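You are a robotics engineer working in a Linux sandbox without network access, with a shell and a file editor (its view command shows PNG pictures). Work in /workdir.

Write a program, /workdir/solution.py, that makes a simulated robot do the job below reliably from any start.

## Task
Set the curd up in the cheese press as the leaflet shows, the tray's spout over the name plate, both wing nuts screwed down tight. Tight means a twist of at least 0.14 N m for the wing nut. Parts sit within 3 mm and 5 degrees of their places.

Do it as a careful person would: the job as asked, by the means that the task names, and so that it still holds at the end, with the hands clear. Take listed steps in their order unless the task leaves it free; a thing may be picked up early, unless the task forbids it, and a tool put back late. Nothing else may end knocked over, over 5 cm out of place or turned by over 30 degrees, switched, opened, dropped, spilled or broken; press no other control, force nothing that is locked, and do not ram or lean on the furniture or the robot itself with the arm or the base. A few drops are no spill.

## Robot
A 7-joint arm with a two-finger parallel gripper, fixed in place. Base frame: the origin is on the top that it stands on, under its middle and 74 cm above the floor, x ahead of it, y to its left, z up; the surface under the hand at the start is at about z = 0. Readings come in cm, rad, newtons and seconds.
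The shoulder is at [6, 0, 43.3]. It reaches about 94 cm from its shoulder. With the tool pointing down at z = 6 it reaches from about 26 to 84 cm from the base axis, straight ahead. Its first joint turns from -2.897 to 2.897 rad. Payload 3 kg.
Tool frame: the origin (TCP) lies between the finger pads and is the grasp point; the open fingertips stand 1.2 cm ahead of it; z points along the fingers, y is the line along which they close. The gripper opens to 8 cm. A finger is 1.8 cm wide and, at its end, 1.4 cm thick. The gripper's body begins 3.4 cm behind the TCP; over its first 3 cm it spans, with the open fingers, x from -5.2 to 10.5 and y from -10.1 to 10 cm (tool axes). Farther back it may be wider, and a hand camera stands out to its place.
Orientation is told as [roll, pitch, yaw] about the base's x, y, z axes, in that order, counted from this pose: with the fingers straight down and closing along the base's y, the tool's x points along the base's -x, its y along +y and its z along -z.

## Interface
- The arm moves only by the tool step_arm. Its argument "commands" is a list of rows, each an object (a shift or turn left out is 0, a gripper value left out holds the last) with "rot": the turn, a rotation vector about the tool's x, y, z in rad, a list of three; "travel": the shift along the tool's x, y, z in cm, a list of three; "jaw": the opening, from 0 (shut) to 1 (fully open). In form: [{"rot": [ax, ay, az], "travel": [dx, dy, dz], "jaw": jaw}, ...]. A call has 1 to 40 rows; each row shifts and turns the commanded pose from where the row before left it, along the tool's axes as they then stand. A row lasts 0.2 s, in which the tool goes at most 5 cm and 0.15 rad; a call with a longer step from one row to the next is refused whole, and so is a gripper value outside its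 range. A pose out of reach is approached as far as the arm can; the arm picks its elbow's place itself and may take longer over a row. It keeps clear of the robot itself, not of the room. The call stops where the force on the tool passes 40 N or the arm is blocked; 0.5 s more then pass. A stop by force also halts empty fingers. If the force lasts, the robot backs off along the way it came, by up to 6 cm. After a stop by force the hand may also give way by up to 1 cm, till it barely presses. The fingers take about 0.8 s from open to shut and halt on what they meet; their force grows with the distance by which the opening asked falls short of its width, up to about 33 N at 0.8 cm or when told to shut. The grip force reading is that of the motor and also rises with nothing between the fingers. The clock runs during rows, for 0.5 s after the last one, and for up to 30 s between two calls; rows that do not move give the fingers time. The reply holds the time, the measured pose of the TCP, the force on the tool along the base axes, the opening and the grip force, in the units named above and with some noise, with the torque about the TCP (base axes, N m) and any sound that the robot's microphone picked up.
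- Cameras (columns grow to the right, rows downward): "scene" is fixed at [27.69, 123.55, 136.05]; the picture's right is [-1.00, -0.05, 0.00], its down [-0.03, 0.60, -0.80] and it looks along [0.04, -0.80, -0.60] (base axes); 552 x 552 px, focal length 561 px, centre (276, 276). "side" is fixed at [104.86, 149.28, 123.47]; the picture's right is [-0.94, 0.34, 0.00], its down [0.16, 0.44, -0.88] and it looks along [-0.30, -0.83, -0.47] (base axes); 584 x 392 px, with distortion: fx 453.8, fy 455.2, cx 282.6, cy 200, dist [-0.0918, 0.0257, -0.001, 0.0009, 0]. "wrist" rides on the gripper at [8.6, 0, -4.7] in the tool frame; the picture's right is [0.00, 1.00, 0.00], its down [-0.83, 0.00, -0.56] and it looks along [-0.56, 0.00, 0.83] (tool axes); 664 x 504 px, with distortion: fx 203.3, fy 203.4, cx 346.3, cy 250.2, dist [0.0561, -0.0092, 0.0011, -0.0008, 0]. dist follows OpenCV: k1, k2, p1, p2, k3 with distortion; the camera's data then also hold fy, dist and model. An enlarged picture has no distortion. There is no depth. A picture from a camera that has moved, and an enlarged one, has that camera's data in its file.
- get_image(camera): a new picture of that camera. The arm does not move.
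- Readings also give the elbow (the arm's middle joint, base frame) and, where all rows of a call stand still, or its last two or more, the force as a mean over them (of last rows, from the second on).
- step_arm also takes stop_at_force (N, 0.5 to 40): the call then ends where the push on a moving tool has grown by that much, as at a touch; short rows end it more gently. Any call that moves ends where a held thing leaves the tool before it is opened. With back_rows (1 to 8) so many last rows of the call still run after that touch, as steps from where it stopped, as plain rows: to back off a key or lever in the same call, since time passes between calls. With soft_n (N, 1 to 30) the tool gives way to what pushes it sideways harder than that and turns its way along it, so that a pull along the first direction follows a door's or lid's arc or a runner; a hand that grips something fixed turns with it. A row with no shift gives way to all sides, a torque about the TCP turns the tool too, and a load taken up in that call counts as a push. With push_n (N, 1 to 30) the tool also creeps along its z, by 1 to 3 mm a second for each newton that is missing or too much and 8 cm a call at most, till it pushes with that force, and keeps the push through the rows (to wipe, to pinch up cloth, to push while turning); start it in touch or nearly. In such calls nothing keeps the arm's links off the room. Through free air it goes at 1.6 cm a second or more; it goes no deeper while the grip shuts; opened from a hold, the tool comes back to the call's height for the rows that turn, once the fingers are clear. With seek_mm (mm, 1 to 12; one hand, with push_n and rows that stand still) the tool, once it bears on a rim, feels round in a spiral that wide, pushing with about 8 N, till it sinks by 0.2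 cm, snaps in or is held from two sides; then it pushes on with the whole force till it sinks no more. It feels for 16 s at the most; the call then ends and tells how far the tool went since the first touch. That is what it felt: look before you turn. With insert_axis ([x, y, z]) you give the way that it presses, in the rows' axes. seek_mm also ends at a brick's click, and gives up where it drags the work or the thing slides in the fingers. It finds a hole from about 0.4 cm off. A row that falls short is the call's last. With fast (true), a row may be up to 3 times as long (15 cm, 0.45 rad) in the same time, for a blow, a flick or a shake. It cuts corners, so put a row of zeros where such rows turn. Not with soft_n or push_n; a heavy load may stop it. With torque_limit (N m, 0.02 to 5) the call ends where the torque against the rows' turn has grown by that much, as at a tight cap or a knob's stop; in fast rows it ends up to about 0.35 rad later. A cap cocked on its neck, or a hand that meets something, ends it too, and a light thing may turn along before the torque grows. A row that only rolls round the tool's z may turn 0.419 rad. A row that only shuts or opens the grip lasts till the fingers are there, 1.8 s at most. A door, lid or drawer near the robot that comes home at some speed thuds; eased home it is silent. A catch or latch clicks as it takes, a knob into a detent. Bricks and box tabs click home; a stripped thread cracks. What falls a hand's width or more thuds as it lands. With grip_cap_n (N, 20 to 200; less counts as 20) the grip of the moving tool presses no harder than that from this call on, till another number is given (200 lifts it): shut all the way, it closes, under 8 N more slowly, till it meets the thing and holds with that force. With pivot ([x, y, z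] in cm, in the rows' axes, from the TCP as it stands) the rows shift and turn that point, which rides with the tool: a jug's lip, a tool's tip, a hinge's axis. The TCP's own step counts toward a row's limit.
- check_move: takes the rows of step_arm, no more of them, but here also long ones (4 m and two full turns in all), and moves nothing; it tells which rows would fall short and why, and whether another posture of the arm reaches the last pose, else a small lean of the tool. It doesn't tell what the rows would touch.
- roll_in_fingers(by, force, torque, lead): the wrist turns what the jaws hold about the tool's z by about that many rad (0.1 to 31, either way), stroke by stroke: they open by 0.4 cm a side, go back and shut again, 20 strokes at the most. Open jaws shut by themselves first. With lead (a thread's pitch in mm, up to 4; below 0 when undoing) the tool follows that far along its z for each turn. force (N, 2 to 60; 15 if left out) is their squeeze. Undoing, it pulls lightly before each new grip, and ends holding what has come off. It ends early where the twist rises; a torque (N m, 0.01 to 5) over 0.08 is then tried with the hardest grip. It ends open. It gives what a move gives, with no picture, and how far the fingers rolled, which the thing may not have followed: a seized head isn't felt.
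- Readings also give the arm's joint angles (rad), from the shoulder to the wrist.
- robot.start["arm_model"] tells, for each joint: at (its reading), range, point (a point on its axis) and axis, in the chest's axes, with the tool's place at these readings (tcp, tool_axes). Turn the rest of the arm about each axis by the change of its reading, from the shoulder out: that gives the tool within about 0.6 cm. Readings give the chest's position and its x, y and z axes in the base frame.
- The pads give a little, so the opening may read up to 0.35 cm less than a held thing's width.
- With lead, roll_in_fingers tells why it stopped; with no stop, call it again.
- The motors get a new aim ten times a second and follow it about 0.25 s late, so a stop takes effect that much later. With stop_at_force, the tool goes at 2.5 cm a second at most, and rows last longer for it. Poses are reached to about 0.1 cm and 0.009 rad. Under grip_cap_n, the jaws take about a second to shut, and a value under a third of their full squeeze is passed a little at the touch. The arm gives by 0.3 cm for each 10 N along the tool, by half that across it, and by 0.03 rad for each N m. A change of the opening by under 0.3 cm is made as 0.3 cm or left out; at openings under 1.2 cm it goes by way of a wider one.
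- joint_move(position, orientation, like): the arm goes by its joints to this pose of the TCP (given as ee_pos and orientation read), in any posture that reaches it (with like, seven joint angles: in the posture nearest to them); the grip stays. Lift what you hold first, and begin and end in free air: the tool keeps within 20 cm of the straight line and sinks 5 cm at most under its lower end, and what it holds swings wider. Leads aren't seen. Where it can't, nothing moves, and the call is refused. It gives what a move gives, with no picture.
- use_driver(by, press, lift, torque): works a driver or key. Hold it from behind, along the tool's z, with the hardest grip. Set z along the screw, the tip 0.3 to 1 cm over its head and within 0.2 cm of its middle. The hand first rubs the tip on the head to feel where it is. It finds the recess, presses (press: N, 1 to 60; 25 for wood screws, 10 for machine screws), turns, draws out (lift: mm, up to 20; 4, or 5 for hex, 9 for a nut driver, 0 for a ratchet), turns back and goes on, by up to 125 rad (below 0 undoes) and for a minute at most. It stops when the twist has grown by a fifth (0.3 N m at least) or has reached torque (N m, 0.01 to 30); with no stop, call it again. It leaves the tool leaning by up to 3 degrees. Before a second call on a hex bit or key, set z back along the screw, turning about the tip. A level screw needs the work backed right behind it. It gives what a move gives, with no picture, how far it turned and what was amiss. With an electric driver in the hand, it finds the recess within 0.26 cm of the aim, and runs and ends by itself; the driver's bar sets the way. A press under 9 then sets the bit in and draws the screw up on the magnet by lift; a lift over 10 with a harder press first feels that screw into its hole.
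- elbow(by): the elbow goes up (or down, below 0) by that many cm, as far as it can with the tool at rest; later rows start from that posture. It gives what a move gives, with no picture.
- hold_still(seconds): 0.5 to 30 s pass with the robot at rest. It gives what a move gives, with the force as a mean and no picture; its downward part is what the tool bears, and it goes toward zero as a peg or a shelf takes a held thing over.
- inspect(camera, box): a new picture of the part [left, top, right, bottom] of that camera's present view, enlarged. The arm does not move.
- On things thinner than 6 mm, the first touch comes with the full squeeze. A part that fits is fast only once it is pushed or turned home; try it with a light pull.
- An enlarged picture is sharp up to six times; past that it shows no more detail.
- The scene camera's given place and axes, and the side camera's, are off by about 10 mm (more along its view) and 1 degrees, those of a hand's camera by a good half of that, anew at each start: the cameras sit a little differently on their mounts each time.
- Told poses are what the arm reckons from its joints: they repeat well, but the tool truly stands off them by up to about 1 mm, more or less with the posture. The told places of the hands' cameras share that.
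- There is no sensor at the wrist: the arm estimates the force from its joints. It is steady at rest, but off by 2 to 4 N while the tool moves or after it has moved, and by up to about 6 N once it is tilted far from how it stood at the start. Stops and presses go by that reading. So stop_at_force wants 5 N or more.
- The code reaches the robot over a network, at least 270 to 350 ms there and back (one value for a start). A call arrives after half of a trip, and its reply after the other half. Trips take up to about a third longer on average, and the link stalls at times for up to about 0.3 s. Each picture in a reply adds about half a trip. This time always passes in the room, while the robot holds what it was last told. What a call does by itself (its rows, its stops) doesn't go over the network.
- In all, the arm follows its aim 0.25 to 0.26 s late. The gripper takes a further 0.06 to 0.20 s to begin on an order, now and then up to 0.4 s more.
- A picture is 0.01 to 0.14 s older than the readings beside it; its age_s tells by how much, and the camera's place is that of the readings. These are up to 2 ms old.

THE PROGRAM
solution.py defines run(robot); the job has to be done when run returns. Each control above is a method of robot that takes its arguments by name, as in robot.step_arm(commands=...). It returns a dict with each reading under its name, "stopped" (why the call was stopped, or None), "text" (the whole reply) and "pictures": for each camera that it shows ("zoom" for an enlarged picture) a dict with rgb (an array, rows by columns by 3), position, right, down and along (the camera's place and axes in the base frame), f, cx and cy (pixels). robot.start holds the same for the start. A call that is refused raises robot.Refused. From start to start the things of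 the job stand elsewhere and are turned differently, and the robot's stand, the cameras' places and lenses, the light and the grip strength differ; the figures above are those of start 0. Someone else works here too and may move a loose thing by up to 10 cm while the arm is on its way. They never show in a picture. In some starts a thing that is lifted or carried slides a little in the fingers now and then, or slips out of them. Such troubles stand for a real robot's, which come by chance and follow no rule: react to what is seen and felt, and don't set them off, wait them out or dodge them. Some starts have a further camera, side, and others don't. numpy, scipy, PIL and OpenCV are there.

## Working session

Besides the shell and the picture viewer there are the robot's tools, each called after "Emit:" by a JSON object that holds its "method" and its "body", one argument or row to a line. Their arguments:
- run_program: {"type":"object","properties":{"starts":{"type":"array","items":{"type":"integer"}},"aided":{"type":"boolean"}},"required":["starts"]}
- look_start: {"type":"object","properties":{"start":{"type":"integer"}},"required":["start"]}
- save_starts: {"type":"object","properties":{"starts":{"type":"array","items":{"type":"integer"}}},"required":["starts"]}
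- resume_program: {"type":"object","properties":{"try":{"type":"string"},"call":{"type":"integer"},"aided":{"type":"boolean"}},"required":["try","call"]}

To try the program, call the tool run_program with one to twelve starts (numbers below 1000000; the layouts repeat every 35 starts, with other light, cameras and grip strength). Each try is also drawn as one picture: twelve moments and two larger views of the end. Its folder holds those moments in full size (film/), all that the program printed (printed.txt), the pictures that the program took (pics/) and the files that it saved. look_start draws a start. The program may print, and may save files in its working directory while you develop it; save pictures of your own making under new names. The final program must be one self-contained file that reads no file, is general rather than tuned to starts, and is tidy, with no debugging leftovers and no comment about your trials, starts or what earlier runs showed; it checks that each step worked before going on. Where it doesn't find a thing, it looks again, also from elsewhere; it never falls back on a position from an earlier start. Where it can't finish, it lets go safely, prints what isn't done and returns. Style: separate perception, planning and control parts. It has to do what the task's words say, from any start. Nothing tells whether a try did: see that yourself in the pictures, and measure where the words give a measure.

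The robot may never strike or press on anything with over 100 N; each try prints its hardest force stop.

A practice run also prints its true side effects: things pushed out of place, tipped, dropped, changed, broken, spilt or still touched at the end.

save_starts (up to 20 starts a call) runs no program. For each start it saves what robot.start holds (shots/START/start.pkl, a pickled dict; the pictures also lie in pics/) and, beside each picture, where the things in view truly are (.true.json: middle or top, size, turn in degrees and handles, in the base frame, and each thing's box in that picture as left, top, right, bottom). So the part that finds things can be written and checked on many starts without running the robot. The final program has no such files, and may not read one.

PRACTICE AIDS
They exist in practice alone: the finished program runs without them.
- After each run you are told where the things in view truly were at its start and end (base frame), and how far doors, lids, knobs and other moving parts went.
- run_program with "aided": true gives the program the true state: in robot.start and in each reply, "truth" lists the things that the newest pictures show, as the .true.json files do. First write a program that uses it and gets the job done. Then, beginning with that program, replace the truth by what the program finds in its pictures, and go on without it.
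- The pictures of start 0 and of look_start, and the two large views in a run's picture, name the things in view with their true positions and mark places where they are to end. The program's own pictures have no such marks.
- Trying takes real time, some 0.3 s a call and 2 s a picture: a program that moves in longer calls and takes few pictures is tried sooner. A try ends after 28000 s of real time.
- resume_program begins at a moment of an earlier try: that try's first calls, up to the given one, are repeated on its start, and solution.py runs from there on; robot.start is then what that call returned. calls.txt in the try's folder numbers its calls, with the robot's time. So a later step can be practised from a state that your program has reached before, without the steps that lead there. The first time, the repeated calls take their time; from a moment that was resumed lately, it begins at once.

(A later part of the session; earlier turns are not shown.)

```bash
cd /workdir && cat src/c_view.py src/d_search.py
```

```text
# ======================================================================================
# Perception: pictures, and shapes fitted to their edges
# ======================================================================================

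CAMERA_IN_TOOL = Pose([8.57, 0.0, -4.63], turn(Y * -34.2 * DEG) @ turn(Z * 90 * DEG))


class View:
    """A picture of the hand's camera without distortion, and where that camera stood."""

    def __init__(self, picture, tcp, opening, mount=CAMERA_IN_TOOL):
        self.f = np.array([picture["f"], picture.get("fy", picture["f"])], float)
        self.centre = np.array([picture["cx"], picture["cy"]], float) - 0.5
        self.rgb = np.ascontiguousarray(picture["rgb"])
        if "dist" in picture:
            lens = np.array([[self.f[0], 0, self.centre[0]], [0, self.f[1], self.centre[1]],
                             [0, 0, 1]])
            self.rgb = cv2.undistort(self.rgb, lens, np.array(picture["dist"], float))
        self.size = np.array(self.rgb.shape[1::-1])
        u, _, vt = np.linalg.svd(np.array([picture[k] for k in ("right", "down", "along")]).T)
        self.tool = Pose(tcp, u @ vt @ CAMERA_IN_TOOL.R.T)
        self.eye = self.tool @ mount
        self.screens = [Body(hand_shape(round(opening, 1)), self.tool)]
        self.grey = np.zeros(3)

    def project(self, points):
        q = self.eye.local(points)
        return self.centre + self.f * q[..., :2] / np.maximum(q[..., 2:], 1e-3)

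    def ray(self, pixels):
        q = (np.asarray(pixels, float) - self.centre) / self.f
        return unit(np.concatenate([q, np.ones_like(q[..., :1])], -1) @ self.eye.R.T)

    def on_level(self, pixels, z):
        ray = self.ray(pixels)
        return self.eye.p + ray * ((z - self.eye.p[2]) / np.minimum(ray[..., 2], -1e-3))[..., None]

    def inside(self, pixels, border=3):
        return ((pixels >= border) & (pixels <= self.size - 1 - border)).all(-1)

    def shows(self, points, screens=()):
        """Which of the points lie in the picture with nothing in front of them."""
        shown = self.inside(self.project(points))
        for screen in [*self.screens, *screens]:
            if shown.any():
                shown[shown] = ~screen.hides(points[shown], self.eye.p)
        return shown

    def pixels_per_cm(self, point):
        return self.f[0] / max(self.eye.local(point)[2], 1.0)

    @functools.lru_cache(maxsize=8)
    def logs(self, sigma):
        """The logarithms of red, green and blue, blurred."""
        return cv2.log(cv2.GaussianBlur(self.rgb.astype(np.float32), (0, 0), sigma) + 10.0)

    def grid(self, step):
        return np.dstack(np.meshgrid(*[np.arange(0.0, n, step) for n in self.size]))

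    def balance(self, board, screens, otherwise):
        """Takes the colour of the grey board as neutral."""
        points = self.on_level(self.grid(14).reshape(-1, 2), BOARD_TOP)
        points = points[board.distance(points - 0.3 * Z) < -0.25]
        points = points[self.shows(points, screens)]
        self.grey = otherwise
        if len(points) > 80:
            self.grey = np.median(sample(self.logs(1.0), self.project(points)[None])[0], axis=0)

    def tint(self, colours, pixels):
        """How like the colours the picture is at some pixels, from 0 to 1."""
        logs = sample(self.logs(1.0), pixels) - self.grey
        features = logs @ np.array([[1, 0, 1 / 3], [-1, -1, 1 / 3], [0, 1, 1 / 3]])
        return np.max([np.exp(-0.5 * (((features - mean) / spread) ** 2).sum(-1))
                       for mean, spread in colours], axis=0).astype(np.float32)

    @functools.lru_cache(maxsize=8)
    def coil_outline(self, sigma, radius):
        """What is red, with gaps up to twice the radius filled in."""
        logs = self.logs(1.0)
        clear = (logs[..., 0] - logs[..., 1] < 0.5) | (logs[..., 0] + logs[..., 2] < 2 * logs[..., 1] + 0.2)
        clear = cv2.medianBlur(clear.astype(np.uint8), 3)
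        near = cv2.distanceTransform(clear, cv2.DIST_L2, cv2.DIST_MASK_PRECISE) <= radius
        filled = cv2.distanceTransform(near.astype(np.uint8), cv2.DIST_L2,
                                       cv2.DIST_MASK_PRECISE) > radius
        return cv2.GaussianBlur(0.7 * filled.astype(np.float32), (0, 0), sigma)

    def strips(self, body, pixels, sigma):
        """The picture at some pixels, with colour boosted against light and shade."""
        sigma = max(1.0, round(sigma * 2) / 2)
        if body.shape.coil:
            radius = 3 * round(self.pixels_per_cm(body.middle) / 4)
            return np.dstack([sample(self.coil_outline(sigma, radius), pixels)] * 3)
        logs = sample(self.logs(sigma), pixels)
        return 1.6 * logs - logs.mean(-1, keepdims=True)


def sample(image, pixels):
    pixels = np.asarray(pixels, np.float32)
    return cv2.remap(image, pixels[..., 0], pixels[..., 1], cv2.INTER_LINEAR,
                     borderMode=cv2.BORDER_REPLICATE)


def nearest_edges(view, body, pixels, normals, span):
    """Seeks an edge within span pixels along each normal: (offset, trust from 0 to 1)."""
    pitch = max(0.7, span / 8)
    sigma, aside = max(1.0, 0.8 * pitch), max(2.0, 1.3 * pitch)
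    count = int(np.ceil(span / pitch)) + 2
    offsets = pitch * np.arange(-count, count + 1)
    across = pixels[:, None] + offsets[None, :, None] * normals[:, None]
    along = (normals[:, ::-1] * (-1, 1))[:, None] * aside
    strips = [view.strips(body, across + k * along, sigma) for k in (-1, 0, 1)]
    profile = sum(strips) / 3
    slope = np.linalg.norm(profile[:, 2:] - profile[:, :-2], axis=-1) * sigma / pitch
    skew = np.linalg.norm(strips[2] - strips[0], axis=-1)[:, 2:-2] * sigma / aside
    left, mid, right = slope[:, :-2], slope[:, 1:-1], slope[:, 2:]
    offsets = offsets[2:-2]
    trust = mid ** 2 / (mid ** 2 + 0.035 ** 2) / (1 + (skew / (0.45 * mid + 1e-6)) ** 4)
    trust *= (mid >= left) & (mid > right)
    best = (trust * mid ** 0.3 * np.exp(-0.5 * (offsets / (0.7 * span)) ** 2)).argmax(1)
    pick = np.arange(len(pixels)), best
    bend = np.minimum(left[pick] - 2 * mid[pick] + right[pick], -1e-9)
    fine = np.clip(0.5 * (left[pick] - right[pick]) / bend, -0.5, 0.5)
    return offsets[best] + pitch * fine, trust[pick]


class Match:
    """A body's edge points, paired with the edges found within span (cm) of them in a view."""

    def __init__(self, view, body, span, screens=()):
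        (points,), tangents, (seen,) = body.shape.edges(body.pose.local([view.eye.p]))
        points, tangents = points[seen], tangents[seen]
        pixels = view.project(body.pose(points))
        ahead = view.project(body.pose(points + 0.01 * tangents)) - pixels
        self.view, self.scale = view, view.pixels_per_cm(body.middle)
        seen = np.zeros(len(points), bool)
        cells = (pixels / (0.8 * body.shape.step * self.scale)).round() @ (1, 1e4)
        seen[np.unique(cells, return_index=True)[1]] = True
        seen &= np.linalg.norm(ahead, axis=1) > 0.002 * self.scale
        self.facing = seen.sum()
        seen &= view.shows(body.pose(points), screens)
        self.points, self.normals = points[seen], unit(ahead[seen])[:, ::-1] * (-1, 1)
        self.span = max(2.0, span * self.scale)
        self.offset = self.trust = np.zeros(0)
        if seen.any():
            self.offset, self.trust = nearest_edges(view, body, pixels[seen], self.normals,
                                                    self.span)
        self.targets = pixels[seen] + self.offset[:, None] * self.normals

    def equations(self, pose, middle):
        """Normal equations for the twist about middle that brings the points to their edges."""
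        view, world = self.view, pose(self.points)
        q = view.eye.local(world)
        miss = ((view.project(world) - self.targets) * self.normals).sum(1)
        g = self.normals * view.f / q[:, 2:]
        g = np.c_[g, -(g * q[:, :2]).sum(1) / q[:, 2]] @ view.eye.R.T
        J = np.c_[g, np.cross(world - middle, g)]
        spread = max(0.6, self.span / 3)
        weight = self.trust / (1 + (miss / spread) ** 2) ** 2 / spread ** 2 * min(1, 40 / len(q))
        return J.T @ (weight[:, None] * J), J.T @ (weight * miss)


def slack(across, up, tilt, yaw):
    """How far a fit may be expected to move a body: cm, cm, degrees, degrees."""
    return slack_along(np.eye(3), (across, across, up), (tilt, tilt, yaw))


def slack_along(axes, shifts, turns):
    """The same along and about any three axes, as the stiffness that holds a fit back."""
    frame = np.kron(np.eye(2), axes)
    return frame @ np.diag(np.r_[shifts, np.multiply(turns, DEG)] ** -2.0) @ frame.T


def fit(body, views, spans, leeway, screens=()):
    """The body moved, within leeway, till its edges lie on those that the views show."""
    pivot = Pose(body.shape.middle)
    anchor = pose = body.pose @ pivot
    for span in spans:
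        matches = [Match(view, body.placed(pose @ pivot.inv()), span, screens) for view in views]
        for _ in range(3):
            H, b = leeway, leeway @ pose.twist_from(anchor)
            for match in matches:
                if len(match.points) > 3:
                    h, g = match.equations(pose @ pivot.inv(), pose.p)
                    H, b = H + h, b + g
            pose = pose.nudged(-np.linalg.solve(H, b))
    return body.placed(pose @ pivot.inv())


def support(body, views, screens=(), least_shown=0.7, give=0.0):
    """The share of the body's visible edges that the views bear out.

    It counts against the body if less than least_shown of its edges are visible at all.
    With give, the body may first slide about that far to suit each view.
    """
    bodies = [fit(body, [view], narrowing(give), slack(give, 0.01, 0.1, 0.3), screens)
              if give else body for view in views]
    matches = [Match(view, body, 0.08, screens) for view, body in zip(views, bodies)]
    found = sum((m.trust * np.exp(-0.5 * (m.offset / (0.5 * m.span)) ** 2)).sum() for m in matches)
    return found / max(sum(len(m.trust) for m in matches),
                       least_shown * np.mean([m.facing for m in matches]), 10)


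def narrowing(span):
    """Spans for a fit that begins with edges up to span away."""
    return [s for s in span * 0.55 ** np.arange(8) if s > 0.06] + [0.05, 0.05]


# ======================================================================================
# Perception: finding things
# ======================================================================================

SLIDE, DIRECTIONS = 12, 8
SURE = 0.4


def grain(shape):
    """The step, in cm, by which a shape's outline is slid over a picture."""
    return float(np.clip(0.07 * shape.reach, 0.12, 0.5))


def edge_maps(patch):
    """How clearly each cell of a patch shows an edge across each of several directions."""
    gx, gy = (cv2.Sobel(patch, -1, 1 - k, k) / 4 for k in (0, 1))
    xx, xy, yy = ((a * b).sum(-1) for a, b in ((gx, gx), (gx, gy), (gy, gy)))
    a = (np.arange(DIRECTIONS, dtype=np.float32) * np.pi / DIRECTIONS)[:, None, None]
    across = np.sqrt(np.abs(xx * np.cos(a) ** 2 + xy * np.sin(2 * a) + yy * np.sin(a) ** 2))
    pure = np.maximum(across - 1.3 * np.roll(across, DIRECTIONS // 2, axis=0), 0)
    return np.array([cv2.GaussianBlur(p / (p + 0.08), (0, 0), 0.6) for p in pure])


def slide_outline(view, shape, rotations, middle, colours=None):
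    """Slides a shape in each rotation over the picture round middle.

    Gives each rotation's best score, and the pixel at which the shape's middle then lies.
    """
    step = grain(shape) * view.pixels_per_cm(middle)
    half = int(2 * shape.reach / grain(shape)) + SLIDE
    size, centre = 2 * half + 1, view.project(middle)
    grid = centre + step * (np.dstack(np.meshgrid(np.arange(size), np.arange(size))) - half)
    body = Body(shape, Pose(middle - shape.middle))
    maps = edge_maps(view.strips(body, grid, 0.55 * step)) * view.inside(grid)
    slides = np.array(list(itertools.product(range(-SLIDE, SLIDE + 1), repeat=2)))

    def cells(points):
        pixels = view.project((points - shape.middle) @ rotations.transpose(0, 2, 1) + middle)
        index = np.clip(np.round((pixels - centre) / step), SLIDE - half, half - SLIDE) + half
        return pixels, (index @ (1, size)).astype(np.int32)

    every = max(1, (len(shape.points) + len(shape.walls)) // 130)
    points, tangents, seen = shape.edges((view.eye.p - middle) @ rotations + shape.middle, every)
    pixels, index = cells(points)
    ahead = cells(points + 0.01 * tangents)[0] - pixels
    direction = np.round(np.arctan2(ahead[..., 0], -ahead[..., 1]) / np.pi * DIRECTIONS)
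    index += (direction % DIRECTIONS).astype(np.int32) * size ** 2
    shifts = (slides @ (1, size)).astype(np.int32)
    scores = np.array([maps.take(i[s, None] + shifts).mean(0) for i, s in zip(index, seen)])
    if colours:
        patch = view.tint(colours, grid)
        scores *= [0.3 + patch.take(i[:, None] + shifts).mean(0) for i in cells(shape.filling)[1]]
    return scores.max(1), centre + step * slides[scores.argmax(1)]


def peaks(image, radius, least):
    """The pixels (column, row) that top an image within radius, highest first."""
    size = 2 * int(radius) + 1
    tops = (image > least) & (image >= cv2.dilate(image, np.ones((size, size))))
    rows, columns = np.nonzero(tops)
    return np.c_[columns, rows][np.argsort(-image[rows, columns])]


def best(finds):
    """The first in rank of some (score, body) pairs."""
    return max(finds, key=lambda find: find[0], default=(0.0, None))


def refit(body, views, spans, leeway, screens=(), least_shown=0.7):
    """The best of several fits, one from each span, as (support, body)."""
    bodies = [fit(body, views, narrowing(span), leeway, screens) for span in spans]
    return best((support(b, views, screens, least_shown), b) for b in bodies)


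def camera_mount(views):
    """(support, pose): where the camera truly sits on the hand, from each open finger."""
    H, b = np.eye(3) * 1e-3, np.zeros(3)
    for side, view in zip(SIDES, views):
        view.screens = []
        finger = open_fingers_shape([side])
        middle = view.tool(finger.middle)
        ray = view.ray(slide_outline(view, finger, view.tool.R[None], middle)[1][0])
        across = np.eye(3) - np.outer(ray, ray)
        H, b = H + across, b + across @ (view.eye.p - middle)
    fingers = Body(open_fingers_shape(SIDES), views[0].tool.shifted(np.linalg.solve(H, b)))
    fingers = fit(fingers, views, [0.2, 0.12, 0.07, 0.04, 0.025, 0.02], slack(1, 1, 1, 1))
    return support(fingers, views), fingers.pose.inv() @ views[0].eye


def press_candidates(view):
    """Places where something green and large enough for the bed may lie on the table."""
    logs = view.logs(1.5)
    green = np.minimum(logs[..., 1] - logs[..., 0], logs[..., 1] - logs[..., 2] + 0.05) > 0.1
    grid = np.dstack(np.meshgrid(*[np.arange(-110.0, 111)] * 2, [BED_TOP]))
    top = sample(green.astype(np.float32), view.project(grid))
    top *= view.shows(grid.reshape(-1, 3)).reshape(top.shape)
    score = cv2.GaussianBlur(top, (0, 0), 4.5) - cv2.GaussianBlur(top, (0, 0), 13)
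    places = [grid[row, column] for column, row in peaks(score, 8, 0.2)]
    return [p for p in places if np.linalg.norm(p[:2]) < 90]


def press_near(view, place, screens=()):
    """(support, body) for the press near a place, whichever way round it stands."""
    middle, rotations = np.r_[place[:2], PRESS.middle[2]], yaws(45, np.pi)
    scores, pixels = slide_outline(view, PRESS, rotations, middle)
    starts = [Pose(view.on_level(pixels[k], middle[2]) - PRESS.middle, rotations[k])
              for k in np.argsort(-scores)[:2]]
    return best(refit(Body(PRESS, pose), [view], (1.2, 0.7), slack(2, 0.05, 0.1, 5), screens)
                for pose in starts)


def name_plate_sides(press, view):
    """How yellow the strip is along each long side of the bed, the -y side first."""
    strip = np.mgrid[-2.5:2.6:0.25, 6.4:7.0:0.05, 1.8:3.4:0.2].reshape(3, -1).T
    shares = []
    for side in SIDES:
        points = press.pose(strip * (1, side, 1))
        shares.append(view.tint(YELLOW, view.project(points)[None]).mean()
                      * view.shows(points, [press]).mean())
    return np.array(shares)


def find_leaflets(board, overview, views):
    """The leaflet that stands by the board, in a list that is empty if none is seen."""
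    u, v = np.mgrid[-19:20:5.4, 0.06:1:0.17].reshape(2, -1)
    face = np.c_[u, 9.6 * v, 26.5 * v]
    beside = np.vstack([face[:6] - 4 * X, face[-6:] + 4 * X, face[::6] * X - 2 * Y])
    feet = board.pose(np.mgrid[-50:51:2.0, -40:41:2.0, 0:1].reshape(3, -1).T)
    feet = feet[board.distance(feet + 0.5 * Z) > 0]
    paper = cv2.GaussianBlur(overview.tint(PAPER, overview.grid(1)), (0, 0), 2)
    guesses = []
    for R in yaws(48):
        inner, outer = (sample(paper, overview.project(feet[:, None] + p @ R.T)).mean(1)
                        for p in (face, beside))
        k = np.argmax(inner - outer)
        guesses.append((inner[k] - outer[k], Pose(feet[k], R)))
    guesses.sort(key=lambda guess: -guess[0])
    score, leaflet = best(refit(Body(LEAFLET, pose), [overview, *views], (3.0,),
                                slack(3, 0.1, 0.3, 8)) for _, pose in guesses[:4])
    return [leaflet] if score > 0.3 else []


def cloth_heights(relief, views, screens):
    """A generous mound wherever the views agree on a broad patch of yellow or green."""
    every = 4
    cells = np.moveaxis(np.indices(np.array(relief.heights.shape) // every), 0, -1) * every
    places = relief.places(cells + every / 2, 1.5)
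    seen, coloured = np.zeros((2, *places.shape[:2]))
    for view in views:
        shown = view.shows(places.reshape(-1, 3), screens).reshape(seen.shape)
        seen += shown
        coloured += shown * (view.tint(YELLOW + GREEN, view.project(places)) > 0.15)
    patch = (coloured > 0.7 * seen).astype(np.uint8)
    for operation, size in ((cv2.MORPH_CLOSE, 3), (cv2.MORPH_OPEN, 17), (cv2.MORPH_DILATE, 3)):
        disc = cv2.getStructuringElement(cv2.MORPH_ELLIPSE, (size, size))
        patch = cv2.morphologyEx(patch, operation, disc)
    inward = cv2.distanceTransform(patch, cv2.DIST_L2, 3) * every * relief.CELL
    return cv2.resize(np.minimum(2.0 * inward, 11), relief.heights.shape[::-1])


def circle_votes(view, kind, pixels, cell):
    """How clearly the circles of a kind show round each of a grid of pixels."""
    step = np.linalg.norm(np.median(np.diff(pixels, axis=0), axis=(0, 1)))
    maps = edge_maps(view.strips(Part(kind, Pose()), pixels, 0.5 * step))
    votes = 1.0
    for radius in kind.circles:
        ring = 0.0
        for k in range(2 * DIRECTIONS):
            a = k * np.pi / DIRECTIONS
            shift = np.round(radius / cell * np.array([np.sin(a), np.cos(a)])).astype(int)
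            ring += np.roll(maps[k % DIRECTIONS], -shift, (0, 1)) / (2 * DIRECTIONS)
        votes = votes * ring
    return votes ** (1 / len(kind.circles))


def sightings(kind, view, scene):
    """(strength, place) for the spots in a view that look most like a part of this kind."""
    size = min(kind.shape.reach, 1.5 if kind is CROSSBAR_KIND else 3.0)
    cell = max(0.13, max(kind.circles) / 16 if kind.circles else size / 7)
    rim = view.on_level(np.array([(0, 0), (0, 1), (1, 0), (1, 1)]) * view.size, 2.0)[:, :2]
    low, high = view.eye.p[:2] + np.clip([rim.min(0), rim.max(0)] - view.eye.p[:2], -50, 50)
    pixels = view.project(np.dstack(np.meshgrid(np.arange(low[0], high[0], cell),
                                                np.arange(low[1], high[1], cell), [2.0])))
    tint = view.tint(kind.colours, pixels) * view.inside(pixels)
    inner, outer = (cv2.GaussianBlur(tint, (0, 0), share * size / cell) for share in (0.5, 1.3))
    strength = inner - outer
    if kind.circles:
        strength = circle_votes(view, kind, pixels, cell) * np.minimum(3 * inner, 1)
    found = []
    for column, row in peaks(strength.astype(np.float32), size / cell, 0.04)[:25]:
        pixel = pixels[row, column]
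        place = scene.ground.landing(view.eye.p, view.ray(pixel), min(kind.shape.middle[2], 1.0))
        if scene.may_hold_part(place) and view.shows(place[None], scene.fixtures)[0]:
            level = scene.ground.under(place) + kind.shape.middle[2]
            found.append((strength[row, column], view.on_level(pixel, level)))
    return found[:4]


def likeness(part, views, screens, least_shown=0.7, give=0.0):
    """How well the views bear out both the edges and the colour of a part."""
    tints = [0.0]
    for view in views:
        points = part.pose(part.shape.filling)
        points = points[view.shows(points, screens)]
        if len(points) > 5:
            tints.append(view.tint(part.kind.colours, view.project(points)[None]).mean())
    rise = abs(part.pose.axis[2]) if part.kind.reversible else part.pose.axis[2]
    return (support(part, views, screens, least_shown, give) * min(1.0, 0.2 + 2.5 * max(tints))
            * (0.75 if rise < np.cos(part.kind.usual_lean * DEG) else 1.0))


def resting(kind, rotation, view, pixel, middle, ground):
    """The part, turned so, that lies on the ground near middle and shows at a pixel."""
    corners = (kind.shape.corners - kind.shape.middle) @ rotation.T
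    for _ in range(2):
        level = (ground.under(middle + 0.85 * corners) - corners[:, 2]).max()
        middle = view.on_level(pixel, np.clip(level, middle[2] - 1.5, middle[2] + 1.5))
    return Part(kind, Pose(middle - rotation @ kind.shape.middle, rotation))


def laid_flat(part, ground):
    """The part set exactly upright or on its side on level ground, if it nearly lies so."""
    axis = part.pose.axis
    flat = unit(axis * (1, 1, 0)) if abs(axis[2]) < 0.5 else np.sign(axis[2]) * Z
    if angle(axis, flat) > 16 * DEG:
        return None
    part = part.turned(swing(axis, flat))
    low = part.corners[part.corners[:, 2] < part.corners[:, 2].min() + 0.3]
    levels = ground.under(low.mean(0) + 0.5 * (low - low.mean(0)))
    sink = part.corners[:, 2].min() - levels.max()
    if abs(sink) > 0.7 or np.mean(levels > levels.max() - 0.2) < 0.45:
        return None
    return part.placed(part.pose.shifted(-sink * Z))


def sharpened(part, views, ground, screens, span):
    """(likeness, part) after a fit; lying flat is taken where it fits about as well."""
    part = fit(part, views, narrowing(span), slack(1, 0.3, 10, 10), screens)
    score, flat = likeness(part, views, screens), laid_flat(part, ground)
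    if flat:
        tilt = 0.1 if abs(flat.pose.axis[2]) > 0.5 else 1.0
        flat = fit(flat, views, narrowing(0.6 * span), slack(1, 0.02, tilt, 10), screens)
        flat_score = likeness(flat, views, screens, give=0.15 * (len(views) > 1))
        if flat_score > 0.9 * score:
            return max(score, flat_score), flat
    return score, part


def by_its_spout(tray, views, screens):
    """(support, tray), turned by quarters till its spout lies where the views show one."""
    turned = [tray.placed(tray.pose @ Pose(R=R)) for R in yaws(4)]
    return best((support(Body(SPOUT, t.pose), views, screens, give=0.12), t) for t in turned)


def locate(kind, place, views, ground, screens, thorough=False):
    """(likeness, part) for the part of this kind that fits best near a place."""
    def margin(view):
        return min(*view.project(place), *view.size - view.project(place))

    def fits_from(view, middle):
        scores, pixels = slide_outline(view, kind.shape, kind.attitudes, middle, kind.colours)
        level = kind.attitudes[:, 2, 2] > 0.999
        return fits([resting(kind, kind.attitudes[k], view, pixels[k], middle, ground)
                     for k in {*np.argsort(-scores)[:3], np.argmax(scores * level)}])

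    def fits(starts):
        return [sharpened(part, views, ground, screens, 2 * grain(kind.shape)) for part in starts]

    views = sorted((v for v in views if v.shows(place[None], screens)[0]), key=margin)[:-3:-1]
    found = fits_from(views[0], place) if views else []
    score, part = best(found)
    if score < 0.5 * SURE:
        return score, part
    if thorough or score < 1.4 * SURE:
        found += fits_from(views[-1], part.middle)
        part = best(found)[1]
    if kind is TRAY_KIND:
        return best(fits([by_its_spout(part, views, screens)[1]]))
    if thorough:
        found += fits(part.turned(turn(R[0] * 10 * DEG)) for R in yaws(4))
    return best(found)


def find_parts(kind, count, views, scene, taken):
    """Up to count parts of a kind, the likeliest first, away from the bodies taken."""
    def apart(place, bodies):
        return all(body.distance(place) > 0.3 and np.linalg.norm(body.middle - place) > 1.5
                   for body in bodies)

    spots = sorted((spot for view in views for spot in sightings(kind, view, scene)),
                   key=lambda spot: -spot[0])
    found, tried = [], []
    for _, place in spots:
        sure = [part for score, part in found if score > 1.3 * SURE]
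        if len(sure) >= count or len(tried) > count + 7:
            break
        if apart(place, taken + sure) and all(np.linalg.norm((place - p)[:2]) > 5 * grain(kind.shape)
                                              for p in tried):
            tried.append(place)
            score, part = locate(kind, place, views, scene.ground, scene.screens)
            if score > 0.6 * SURE and scene.may_hold_part(part.middle):
                piled = any(np.linalg.norm((part.middle - body.middle)[:2]) < 0.5 * body.shape.reach
                            for body in taken if body.shape is not CROSSBAR)
                found.append((score * scene.trust_in(part) * (0.5 if piled else 1), part))
    parts = []
    for _, part in sorted(found, key=lambda find: -find[0]):
        if apart(part.middle, taken + parts):
            parts.append(part)
    return parts[:count]


def in_hand(expected, view):
    """(support, part) for a held part, which may have slid or swung between the pads."""
    axes = view.tool.R
    leeway = slack_along(axes, (0.15, 0.04, 0.1), (1.5, 4, 1.5))
    score, part = refit(expected, [view], (0.35, 0.15), leeway, least_shown=0.3)
    if score > 0.6:
        return score, part
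    slid = [expected.placed(expected.pose.shifted(-drop * Z)).turned(turn(axes[:, 1] * a * DEG))
            for drop in (0, 0.4, 0.8, 1.3) for a in (0, -12, 12, -28, 28)]
    other_score, other = best(refit(start, [view], (0.4,), leeway, least_shown=0.3)
                              for start in slid)
    return (other_score, other) if other_score > 1.15 * score else (score, part)


class Scene:
    """What is known to stand where. Seated parts are kept in the press's axes."""

    def __init__(self, press):
        self.press, self.board = press, Body(BOARD, press.pose)
        self.stand, self.leaflets = Body(ROBOT_STAND, Pose()), []
        self.cloth = Relief(press.pose)
        self.loose, self.seated, self.false_leads = [], {}, []
        self.update()

    def update(self):
        """Builds the reliefs anew: of what parts may lie on, and of that with the leaflet."""
        self.ground = Relief(self.board.pose).with_bodies([self.board, self.press, *self.stack])
        self.standing = self.ground.with_bodies(self.leaflets)

    @property
    def stack(self):
        return [Part(step.kind, self.press.pose @ pose) for step, pose in self.seated.items()]

    @property
    def fixtures(self):
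        return [self.stand, *self.leaflets]

    @property
    def screens(self):
        return [self.press, *self.fixtures, *self.stack]

    def others(self, part):
        """The loose parts but for the one that lies where this part does."""
        return [p for p in self.loose
                if p.kind is not part.kind or np.linalg.norm(p.middle - part.middle) > 1.5]

    def everything(self):
        return self.standing.with_bodies([self.stand, *self.loose], self.cloth.heights)

    def may_hold_part(self, place):
        return bool((np.abs(self.board.pose.local(place)[:2]) < (56, 42)).all() and place[2] < 20
                    and self.standing.under(place) < self.ground.under(place) + 2
                    and self.cloth.under(place) < 5)

    def trust_in(self, part):
        """Halved for each time that a closer look found no such part there."""
        return 0.5 ** sum(lead.kind is part.kind and np.linalg.norm(lead.middle - part.middle) < 2
                          for lead in self.false_leads)

    def note_seated(self, step, part):
        pose = Pose(part.pose.p, swing(part.pose.axis, Z) @ part.pose.R)
        self.seated[step] = self.press.pose.inv() @ pose
        if step.kind is not NUT_KIND:
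            self.seated[step].p[2] = step.kind.seat
        self.loose = self.others(part)
        self.update()

    def note_surroundings(self, overview, views):
        if views:
            self.board = refit(self.board, views, (1.0, 0.3), slack(0.5, 0.02, 0.05, 1))[1]
        self.leaflets = find_leaflets(self.board, overview, views) or self.leaflets
        self.cloth = Relief(self.board.pose)
        self.cloth.heights[:] = cloth_heights(self.cloth, [overview, *views], self.screens)
        self.update()

    def note_loose_parts(self, views):
        wanted = collections.Counter(s.kind for s in LEAFLET_STEPS if s not in self.seated)
        self.loose = []
        for kind, count in wanted.items():
            self.loose += find_parts(kind, count, views, self, self.loose + self.stack)
```

```bash
cd /workdir && cat src/e_arm.py src/f_plan.py
```

```text
# ======================================================================================
# Planning: what the arm reaches and which way it goes
# ======================================================================================

FLANGE_BACK, WRIST_OFFSET, LINK_RADIUS = 20.7, 8.8, 6.2
WRIST_SPAN, FULL_STRETCH = (27.0, 69.0), 71.3


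def spin(axes, angles):
    """Rotation matrices about one axis for many angles."""
    k = np.cross(np.eye(3), axes)
    return (np.eye(3) + np.sin(angles)[:, None, None] * k
            + (1 - np.cos(angles))[:, None, None] * (k @ k))


class Kinematics:
    def __init__(self, start):
        model = start["arm_model"]
        chest = Pose(start["chest position"], np.array(start["chest axes"]).T)
        self.zero = np.array(model["at"])
        self.low, self.high = np.array(model["range"]).T
        self.points = chest(model["point"])
        self.axes = unit(np.array(model["axis"]) @ chest.R.T)
        self.tool = chest @ Pose(model["tcp"], np.array(model["tool_axes"]).T)
        self.shoulder = self.points[0]

    def forward(self, joints):
        """For rows of joint angles: joint points, joint axes, tool places and tool axes."""
        R, t = np.tile(np.eye(3), (len(joints), 1, 1)), np.zeros((len(joints), 3))
        points, axes = [], []
        for i, (point, axis) in enumerate(zip(self.points, self.axes)):
            points.append(R @ point + t)
            axes.append(R @ axis)
            R = R @ spin(axis, joints[:, i] - self.zero[i])
            t = points[-1] - R @ point
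        return np.stack(points, 1), np.stack(axes, 1), R @ self.tool.p + t, R @ self.tool.R

    def polar(self, pose):
        """A tool pose as azimuth, radius, height, roll and two angles of lean."""
        x, y = pose.p[:2] - self.shoulder[:2]
        azimuth = np.arctan2(y, x)
        relative = turn(-Z * azimuth) @ pose.R @ FINGERS_DOWN
        lean = swing(Z, relative[:, 2])
        roll = (rotvec(lean.T @ relative)[2] + 135 * DEG) % (2 * np.pi) - 135 * DEG
        return np.r_[azimuth, np.hypot(x, y), pose.p[2], roll, rotvec(lean)[:2]]

    def from_polar(self, polar):
        azimuth, radius, height, roll = polar[:4]
        radial = turn(Z * azimuth)
        return Pose(np.r_[self.shoulder[:2] + radius * radial[:2, 0], height],
                    radial @ turn(np.r_[polar[4:], 0]) @ turn(Z * roll) @ FINGERS_DOWN)

    def wrist_span(self, pose):
        """How far from the shoulder the wrist stands, with the elbow up."""
        flange = pose.p - FLANGE_BACK * pose.axis - self.shoulder
        inward = -unit(np.r_[flange[:2], 0]) - 0.3 * Z * (pose.axis[:2] @ unit(flange[:2]))
        return np.linalg.norm(flange + WRIST_OFFSET * unit(inward - pose.axis * (inward @ pose.axis)))

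    def within_span(self, pose, least, most):
        """The pose, moved toward or away from the shoulder till the arm reaches it."""
        outward = unit(np.r_[pose.p[:2] - self.shoulder[:2], 0])
        for _ in range(60):
            span = self.wrist_span(pose)
            if least <= span <= most:
                break
            pose = pose.shifted(outward * (0.4 if span < least else -0.4))
        return pose

    def solve(self, poses):
        """Joint angles with the elbow as high as the limits allow, and each one's strain.

        The strain is 0 for an easy pose, about 1 for an awkward one, infinite out of reach.
        """
        places, frames = np.array([p.p for p in poses]), np.array([p.R for p in poses])
        polar = np.array([self.polar(p) for p in poses])
        joints = np.tile([0, 0.3, 0, 2.1, 0, 0.75, 0], (len(poses), 1))
        joints[:, 0], joints[:, 6] = polar[:, 0], -polar[:, 3]
        scale = np.r_[np.ones(3), np.full(3, 25.0)]
        for step in range(30):
            joints = np.clip(joints, self.low + 0.03, self.high - 0.03)
            points, axes, tcp, R = self.forward(joints)
            miss = scale * np.c_[places - tcp, rotvec(frames @ R.transpose(0, 2, 1))]
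            J = (scale * np.concatenate([np.cross(axes, tcp[:, None] - points), axes], 2))
            inverse = J @ np.linalg.inv(J.transpose(0, 2, 1) @ J + 2.0 * np.eye(6))
            wish = self._crowding(joints) * -1.5
            wish[:, 2] -= 0.3 * joints[:, 2]
            wish *= step < 22
            change = wish + np.einsum("nij,nj->ni", inverse, miss - np.einsum("nij,ni->nj", J, wish))
            joints = joints + change / np.maximum(1, np.abs(change).max(1, keepdims=True) / 0.4)
        strain = (np.abs(joints[:, 2] * np.sin(joints[:, 1])) + 0.3 * np.abs(joints[:, 2])
                  + 6 * (self._crowding(joints) ** 2).sum(1)
                  + 3 * np.maximum(joints[:, 3] - 2.8, 0) + 2 * np.maximum(1.0 - joints[:, 3], 0))
        strain[(np.linalg.norm(miss, axis=1) > 0.15) | (joints[:, 3] < 0.68)] = np.inf
        return joints, strain

    def _crowding(self, joints):
        crowding = (np.maximum(joints - (self.high - 0.45), 0)
                    + np.minimum(joints - (self.low + 0.45), 0))
        crowding[:, 3] = 0
        return crowding

    def link_balls(self, joints):
        """Centres of balls, LINK_RADIUS wide, that cover the forearm and wrist."""
        points, axes, _, _ = self.forward(joints)
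        elbow, wrist, side = points[:, 3], points[:, 5], axes[:, 5]
        balls = [wrist + s * (elbow - wrist) + d * side
                 for s in (0, 0.15, 0.3, 0.5, 0.75, 1) for d in (0, 6.5 * (s < 0.6))]
        return np.stack(balls, 1)


def straight(start, end, step=1.0, turn_step=0.1):
    """Poses along the straight way from start (left out) to end."""
    twist = end.twist_from(start)
    count = int(np.ceil(max(np.linalg.norm(twist[:3]) / step,
                            np.linalg.norm(twist[3:]) / turn_step, 1e-6)))
    return [start.nudged(twist * (i + 1) / count) for i in range(count)]


def arched(kinematics, start, end, height, step=3.5, turn_step=0.12):
    """Poses that rise from start to a height, go round the shoulder and sink to end."""
    rise = start.shifted(Z * max(0.0, height - start.p[2]))
    sink = end.shifted(Z * max(0.0, height - end.p[2]))
    a, b = kinematics.polar(rise), kinematics.polar(sink)
    count = int(np.ceil(max(np.linalg.norm((b - a)[:3] * (max(a[1], b[1]), 1, 1)) / step,
                            (abs((b - a)[[0, 3]].sum()) + np.linalg.norm((b - a)[4:])) / turn_step,
                            1e-6)))
    poses = (straight(start, rise, step)
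             + [kinematics.from_polar(a + (b - a) * (i + 1) / count) for i in range(count)]
             + straight(sink, end, step))
    spans = kinematics.wrist_span(start), kinematics.wrist_span(end)
    limited = []
    for pose in poses[:-1]:
        room = [0.3 * np.linalg.norm(pose.p - p.p) for p in (start, end)]
        least = min(WRIST_SPAN[0], spans[0] + room[0], spans[1] + room[1])
        most = max(WRIST_SPAN[1], spans[0] - room[0], spans[1] - room[1])
        limited.append(kinematics.within_span(pose, least - 0.1, most + 0.1))
    return limited + [end]



# ======================================================================================
# Planning: where to look from, how to take a part and where to put it
# ======================================================================================

HAND_POINTS = surface_points(hand_solids(), 1.1)
FINGER_POINTS = surface_points(finger_solids(0.0)[3:], 0.45)
EASY = 6.0
STEEPEST = np.cos(66 * DEG)
STARTING_TURN = 112 * DEG


def finger_points(opening):
    right = FINGER_POINTS + Y * opening / 2
    return np.vstack([right, right * (1, -1, 1)])


def carried(poses, points):
    """The points, given in the tool's axes, at each of the tool's poses."""
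    places, frames = np.array([p.p for p in poses]), np.array([p.R for p in poses])
    return points @ frames.transpose(0, 2, 1) + places[:, None]


def crowding(room):
    """The cost of having only so many cm of room."""
    return np.where(room > 0.1, 0.3 / np.clip(room, 0.1, 1.5) - 0.2, np.inf)


def alike(part):
    """Poses at which the part would look the same; round parts are taken by steps."""
    pose = part.pose
    if not part.kind.turns and abs(pose.axis[2]) < 0.9999:
        level = unit(np.cross(Z, pose.axis))
        pose = Pose(pose.p, np.array([np.cross(level, pose.axis), level, pose.axis]).T)
    ends = [pose] + [pose @ Pose(2 * part.shape.middle, turn(Y * np.pi))] * part.kind.reversible
    return [end @ Pose(R=R) for end in ends for R in yaws(part.kind.turns or 24)]


def pinches(part):
    """Grips that suit a part just as it lies, for when none of its own can be had."""
    points = part.pose(surface_points(part.shape.solids, 0.07 * part.shape.reach)) - part.middle
    found = []
    for heading, tilt, roll in itertools.product(range(0, 360, 15), (-25, 0, 25, 45), (-15, 0, 15)):
        R = tool_axes(heading * DEG, tilt * DEG) @ turn(X * roll * DEG)
        local = points @ R
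        for x, depth in itertools.product((-0.7, 0, 0.7), (0.4, 0.8, 1.2, 1.6)):
            q = local + (x, 0, depth)
            inset = np.minimum(0.85 - np.abs(q[:, 0]), np.minimum(q[:, 2] + 0.45, 1.15 - q[:, 2]))
            touched, firm = q[inset > 0], q[inset > 0.2]
            if len(firm) < 8:
                continue
            ends = [firm[s * firm[:, 1] > (s * firm[:, 1]).max() - 0.1].mean(0) for s in SIDES]
            width, skew = np.ptp(touched[:, 1]), angle(ends[1] - ends[0], Y)
            edgy = width - np.ptp(firm[:, 1])
            centre = (touched[:, 1].max() + touched[:, 1].min()) / 2
            passing = np.abs(q[np.abs(q[:, 0]) < 1.1, 1] - centre).max() - width / 2
            if 0.3 < width < 7.4 and skew < 0.4 and edgy < 0.3 and passing < 0.45:
                tool = Pose(part.middle - R @ (x, -centre, depth), R)
                found.append(Grip(part.pose.inv() @ tool, width,
                                  3 * skew + 3 * edgy + abs(x) + depth, False))
    return found


def tip_grips(nut):
    """Level grips across the wing tips of a lying nut, which rests on its hub and one tip."""
    along, corners = unit(nut.pose.axis * (1, 1, 0)), nut.corners
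    across = corners @ np.cross(Z, along)
    tips, found = corners[[across.argmin(), across.argmax()]], []
    for flip, tilt, gap in itertools.product((0, np.pi), range(-25, 66, 5), (0.09, 0.2)):
        R = tool_axes(np.arctan2(along[1], along[0]) + flip, tilt * DEG)
        level = corners[:, 2].min() + gap - (FINGER_POINTS @ R[2]).min()
        places = np.r_[tips.mean(0)[:2], level] + np.arange(-1, 1, 0.04)[:, None] * along
        x, _, z = np.abs((tips - places[:, None]) @ R - 0.36 * Z).T
        inset = np.minimum(np.minimum(0.89 - x, 0.83 - z), (1.48 - x - z) * 0.7).min(0)
        if inset.max() > 0.12:
            found.append(Grip(nut.pose.inv() @ Pose(places[inset.argmax()], R), np.ptp(across),
                              12 * max(0.0, 0.3 - inset.max()), False))
    return found


def turned_about(place, pose, by):
    """The pose, turned about the upright line through a place."""
    return Pose(place, turn(Z * by)) @ pose.shifted(-place)


def seat_of(step, press):
    return press.pose @ Pose([step.side * POST_X, 0, step.kind.seat])


def sits_in_place(step, part, press):
    """Whether a part, as it was seen, sits on its seat."""
    kind, seat = step.kind, seat_of(step, press)
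    off = part.pose.p - seat.p
    low, high = (-1.0, 0.6) if kind is NUT_KIND else (-0.5, 0.5)
    if kind in (TRAY_KIND, CROSSBAR_KIND) and (
            max(np.sum(R * part.pose.R) for R in seat.R @ yaws(kind.turns)) < 1 + 2 * np.cos(5 * DEG)):
        return False
    return (np.linalg.norm(off[:2]) < (0.25 if kind.soft else 0.4) and low < off[2] < high
            and angle(part.pose.axis, Z) < (10 if step.side else 4) * DEG)


@dataclasses.dataclass
class Choice:
    """A pose for the tool with its cost, and the pose that the part then has."""
    cost: float = np.inf
    tool: Pose = None
    part: Pose = None
    grip: Grip = None


@dataclasses.dataclass
class Transfer:
    """A way to take a part and put it down: on its seat, or on the board to be taken anew."""
    cost: float = np.inf
    pick: Choice = None
    put: Choice = None
    to_seat: bool = False

    def __bool__(self):
        return self.pick is not None


def cheapest(choices, further_cost, limit=np.inf):
    """The choice that costs least once further_cost is added, if any costs under limit."""
    choices, found = sorted(choices, key=lambda choice: choice.cost), Choice()
    for k in range(0, len(choices), 48):
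        batch = [c for c in choices[k:k + 48] if c.cost < min(limit, found.cost - 0.15)]
        if not batch:
            break
        for choice, extra in zip(batch, further_cost([c.tool for c in batch])):
            if choice.cost + extra < min(limit, found.cost):
                found = dataclasses.replace(choice, cost=choice.cost + extra)
    return found


def summed(*costs):
    """A cost of poses that asks each later cost only for the poses still possible."""
    def total(poses):
        sums = np.zeros(len(poses))
        for cost in costs:
            possible = np.flatnonzero(np.isfinite(sums))
            if len(possible):
                sums[possible] += cost([poses[i] for i in possible])
        return sums
    return total


class Planner:
    def __init__(self, kinematics, scene):
        self.kinematics, self.scene = kinematics, scene
        self.unreached = []

    def posture_cost(self, poses):
        joints, cost = self.kinematics.solve(poses)
        balls = self.kinematics.link_balls(joints)
        room = np.min([balls[..., 2] - self.scene.ground.under(balls).clip(0, 5)]
                      + [body.distance(balls) for body in [self.scene.press, *self.scene.leaflets]],
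                      axis=(0, 2))
        for other in self.unreached:
            apart = np.abs([p.twist_from(other) for p in poses]) / (2, 2, 2, 0.2, 0.2, 0.2)
            cost[apart.max(1) < 1] = np.inf
        return cost + crowding(0.5 * (room - LINK_RADIUS - 0.5))

    def way_out(self, tool):
        """Straight up within the fingers' plane; along the fingers where the stand overhangs."""
        column = tool(finger_points(6.0))[:, None] + np.arange(0, 12, 3)[:, None] * Z
        if self.scene.stand.distance(column).min() < 0.7:
            return -tool.axis
        return unit(Z - tool.R[:, 1] * tool.R[2, 1])

    def hand_cost(self, bodies, held=()):
        """The cost of tool poses among some bodies, for fingers that close round what is held."""
        scene = self.scene
        for_fingers = scene.standing.with_bodies(bodies)
        for_hand = for_fingers.with_bodies([scene.stand, *held])

        def cost(opening, width):
            def fingers(poses):
                points = carried(poses, finger_points(opening))
                shut = for_fingers.gaps(carried(poses, finger_points(width)))[0]
                room = np.minimum(for_fingers.clearance(points), scene.stand.distance(points).min(1))
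                return crowding(room * (shut > 0.03)) + in_cloth(points)

            def hand(poses):
                points = carried(poses, HAND_POINTS)
                return crowding(for_hand.clearance(points) - 0.35) + in_cloth(points)

            return summed(fingers, hand, self.posture_cost)

        def in_cloth(points):
            return (scene.cloth.under(points) - points[..., 2]).max(1).clip(0) ** 2

        return cost

    def viewpoint(self, points, distance, now, slant=0.0, earlier=(), towards=None):
        """A tool pose from which the camera sees the points, slant away from straight down.

        Its line of sight differs from the earlier ones, and is near towards if that is given.
        """
        target, choices = points.mean(0), []
        azimuth = self.kinematics.polar(Pose(target))[0]
        for yaw, tilt, aside in itertools.product(range(-90, 181, 30), (-15, 0, 12, 24), (8, 20, 32)):
            R = tool_axes(azimuth + yaw * DEG, tilt * DEG)
            sight = R @ turn(Y * -aside * DEG) @ Z
            cost = (4 * (angle(sight, -Z) - slant) ** 2
                    + sum(4 * max(0, 0.7 - angle(sight, other)) for other in earlier)
                    + (0 if towards is None else 6 * angle(sight, towards) ** 2)
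                    + 0.12 * np.linalg.norm(rotvec(R @ now.R.T)))
            for scale in (1.0, 1.25, 1.6):
                place = target - scale * distance * sight - R @ CAMERA_IN_TOOL.p
                choices.append(Choice(cost + 1.5 * (scale - 1), Pose(place, R)))
        relief = self.scene.everything()
        hand = np.vstack([HAND_POINTS[::2], finger_points(FULL_OPENING)[::2]])
        screens = [body for body in self.scene.screens + self.scene.loose
                   if np.linalg.norm(body.middle - target) > 2]

        def room(poses):
            return np.where(relief.gaps(carried(poses, hand))[-1] > 2.5, 0, np.inf)

        def hidden(poses):
            eyes = np.repeat(carried(poses, CAMERA_IN_TOOL.p[None]), len(points), 1).reshape(-1, 3)
            covered = [body.hides(np.tile(points, (len(poses), 1)), eyes) for body in screens]
            return 4 * np.any(covered, axis=0).reshape(len(poses), -1).mean(1)

        return cheapest(choices, summed(room, hidden, self.posture_cost)).tool

    def route(self, start, end, opening, held=None):
        """The lowest arch from start to end that keeps clear of everything."""
        points = np.vstack([HAND_POINTS[::2], finger_points(opening)[::3]]
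                           + ([held.pose(held.shape.skin)] if held else []))
        relief = self.scene.everything()
        for height in np.arange(min(start.p[2], end.p[2]), 48, 2.5):
            poses = arched(self.kinematics, start, end, height)
            fine = [p for a, b in zip([start] + poses, poses) for p in straight(a, b, 1.5, 0.12)]
            aside = [p for p in fine
                     if all(np.abs(p.twist_from(q)) @ (1, 1, 0, 10, 10, 10) > 0.6
                            for q in (start, end))]
            if all((relief.gaps(carried(aside[k:k + 20], points))[-1] > 1.0).all()
                   for k in range(0, len(aside), 20)):
                break
        return poses

    def insertion(self, step, grip, cost=None, limit=np.inf):
        """The best pose in which to let a part go over its seat."""
        kind, seat = step.kind, seat_of(step, self.scene.press)
        cost = cost or self.hand_cost(self.scene.loose)
        count = kind.turns if kind in (TRAY_KIND, CROSSBAR_KIND) else 24
        choices = [Choice(1.2 * drop, pose @ grip.tool, pose, grip)
                   for drop in {0, kind.drop / 2, kind.drop} for R in yaws(count)
                   for pose in [seat @ Pose(drop * Z, R)]]
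        costs = [cost(grip.release, grip.width)]
        if kind is NUT_KIND:
            costs.append(lambda poses: self.posture_cost(
                [turned_about(seat.p, pose, -STARTING_TURN) for pose in poses]))
        return cheapest(choices, summed(*costs), limit)

    def free_spots(self, part, relief):
        """Some places on the board with room for the part, the roomiest and handiest first."""
        spots = self.scene.board.pose(np.mgrid[-30:31:2.0, -16:13:2.0, BOARD_TOP:2].reshape(3, -1).T)
        radii = np.arange(0.0, 13, 0.75)
        rise = relief.under(spots[:, None, None] + radii[:, None, None] * yaws(32)[:, 0]) - BOARD_TOP
        flat, free = (np.where(blocked.any(2), radii[:, None].T, 13).min(1)
                      for blocked in (np.abs(rise) > 0.2, rise > 0.2))
        radius = np.linalg.norm(spots[:, :2] - self.kinematics.shoulder[:2], axis=1)
        merit = (free + np.minimum(flat, 5) - 0.25 * np.abs(radius - 47)
                 - 0.04 * np.linalg.norm(spots - part.middle, axis=1))
        long = part.kind is CROSSBAR_KIND
        chosen = []
        for k in np.argsort(-merit):
            if (flat[k] > (2 if long else min(part.shape.reach, 6) + 0.7)
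                    and all(np.linalg.norm(spots[k] - other) > 5 for other in chosen)):
                chosen.append(spots[k])
        return chosen[:12 if long else 4]

    def putting_aside(self, part, bodies):
        """A planner of where to let a part go on the board: upright, or in some attitude."""
        relief = self.scene.standing.with_bodies([self.scene.stand, *bodies])
        spots, cost = self.free_spots(part, relief), self.hand_cost(bodies)
        outline = part.shape.skin[::3] * 1.05

        def attitudes_for(grip):
            closing, most = grip.tool.R[:, 1], part.kind.settles * DEG
            for base in (np.eye(3), swing(closing, unit(closing * (1, 1, 0)))):
                for lean in np.unique(np.linspace(-most, most, 9)):
                    R = turn(base @ closing * lean) @ base
                    if angle(R[:, 2], Z) <= most + 0.01:
                        yield 1.5 * (angle(R[:, 2], Z) / max(most, 0.1)) ** 2, R

        def plan(grip, attitude=None, limit=np.inf):
            choices = []
            for price, R in attitudes_for(grip) if attitude is None else [(0.0, attitude)]:
                if (R @ grip.tool.R)[2, 2] > -STEEPEST or price > limit:
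                    continue
                height = 0.06 - (part.shape.corners @ R[2]).min()
                poses = [Pose(spot + height * Z, yaw) @ Pose(R=R) for spot in spots
                         for yaw in self.scene.board.pose.R @ yaws(12)]
                levels = relief.under(carried(poses, outline)) if poses else []
                choices += [Choice(price + 0.1 * (k // 12), pose @ grip.tool, pose, grip)
                            for k, (pose, level) in enumerate(zip(poses, levels))
                            if level.max() < BOARD_TOP + 0.2 and level.mean() > 0.9 * BOARD_TOP]
            return cheapest(choices, cost(grip.release, grip.width), limit)

        return plan

    def best_transfer(self, part, grips, poses, putting, limit=np.inf):
        """The transfer with the grip that serves both taking and putting best."""
        options = []
        for grip in grips:
            frames = [(pose, pose.R @ grip.tool.R) for pose in poses]
            choices = [Choice(grip.cost + 0.6 * (1 + R[2, 2]) + 5 * R[2, 1] ** 2,
                              pose @ grip.tool, pose, grip)
                       for pose, R in frames if R[2, 2] < -STEEPEST and abs(R[2, 1]) < 0.45]
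            options += [choices] * bool(choices)
        cost, found = self.hand_cost(self.scene.others(part), [part]), Transfer()
        for choices in sorted(options, key=lambda choices: min(c.cost for c in choices)):
            grip, room = choices[0].grip, min(limit, found.cost - 0.2)
            pick = cheapest(choices, cost(grip.opening, grip.width), room)
            put = putting(pick, room - pick.cost) if pick.tool else Choice()
            if put.tool:
                found = Transfer(pick.cost + put.cost, pick, put)
        return found

    def direct(self, part, step):
        cost = self.hand_cost(self.scene.others(part))
        found = self.best_transfer(part, [g for g in part.kind.grips if g.final], alike(part),
                                   lambda pick, limit: self.insertion(step, pick.grip, cost, limit))
        return dataclasses.replace(found, to_seat=True)

    def relocation(self, part, easy, limit=np.inf):
        """The transfer that brings a part to a free spot: upright if it can, else as it lies."""
        plan = self.putting_aside(part, self.scene.others(part))

        def upright(pick, most):
            return plan(pick.grip, None, most)

        def as_it_lies(pick, most):
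            return plan(pick.grip, pick.part.R, most)

        found = self.best_transfer(part, part.kind.grips, alike(part), upright, limit)
        if part.kind is NUT_KIND and abs(part.pose.axis[2]) < 0.6:
            found = self.best_transfer(part, tip_grips(part), [part.pose], upright,
                                       min(limit, found.cost)) or found
        if found.cost > easy:
            found = self.best_transfer(part, part.kind.grips, alike(part), as_it_lies,
                                       min(limit, found.cost) - 3.5) or found
        if not found and limit == np.inf:
            found = self.best_transfer(part, pinches(part), [part.pose], as_it_lies)
        return found

    def transfer(self, part, step, moves=0):
        """How to take a part: straight to its seat, or first to a spot where it lies better.

        The more moves it has had already, the more awkward a grip may be.
        """
        easy, direct = EASY * (1 + moves), self.direct(part, step)
        if direct.cost < easy:
            return direct
        return self.relocation(part, easy, direct.cost - 3) or direct

    def shut_in_later(self, part, step):
        """The parts still to be seated before this one, if they would bar the way to it."""
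        before = [Part(s.kind, seat_of(s, self.scene.press))
                  for s in LEAFLET_STEPS[:LEAFLET_STEPS.index(step)] if s not in self.scene.seated]
        if np.abs(self.scene.press.pose.local(part.middle)[:2] / (22, 17)).max() > 1 or not before:
            return []
        later = Planner(self.kinematics, copy.copy(self.scene))
        gone = {body.kind for body in before} - {part.kind}
        later.scene.loose = [p for p in self.scene.loose if p.kind not in gone]
        later.scene.standing = self.scene.standing.with_bodies(before)
        taken = later.best_transfer(part, part.kind.grips, alike(part),
                                    lambda pick, most: Choice(0.0, pick.tool), EASY)
        return [] if taken.pick else before
```

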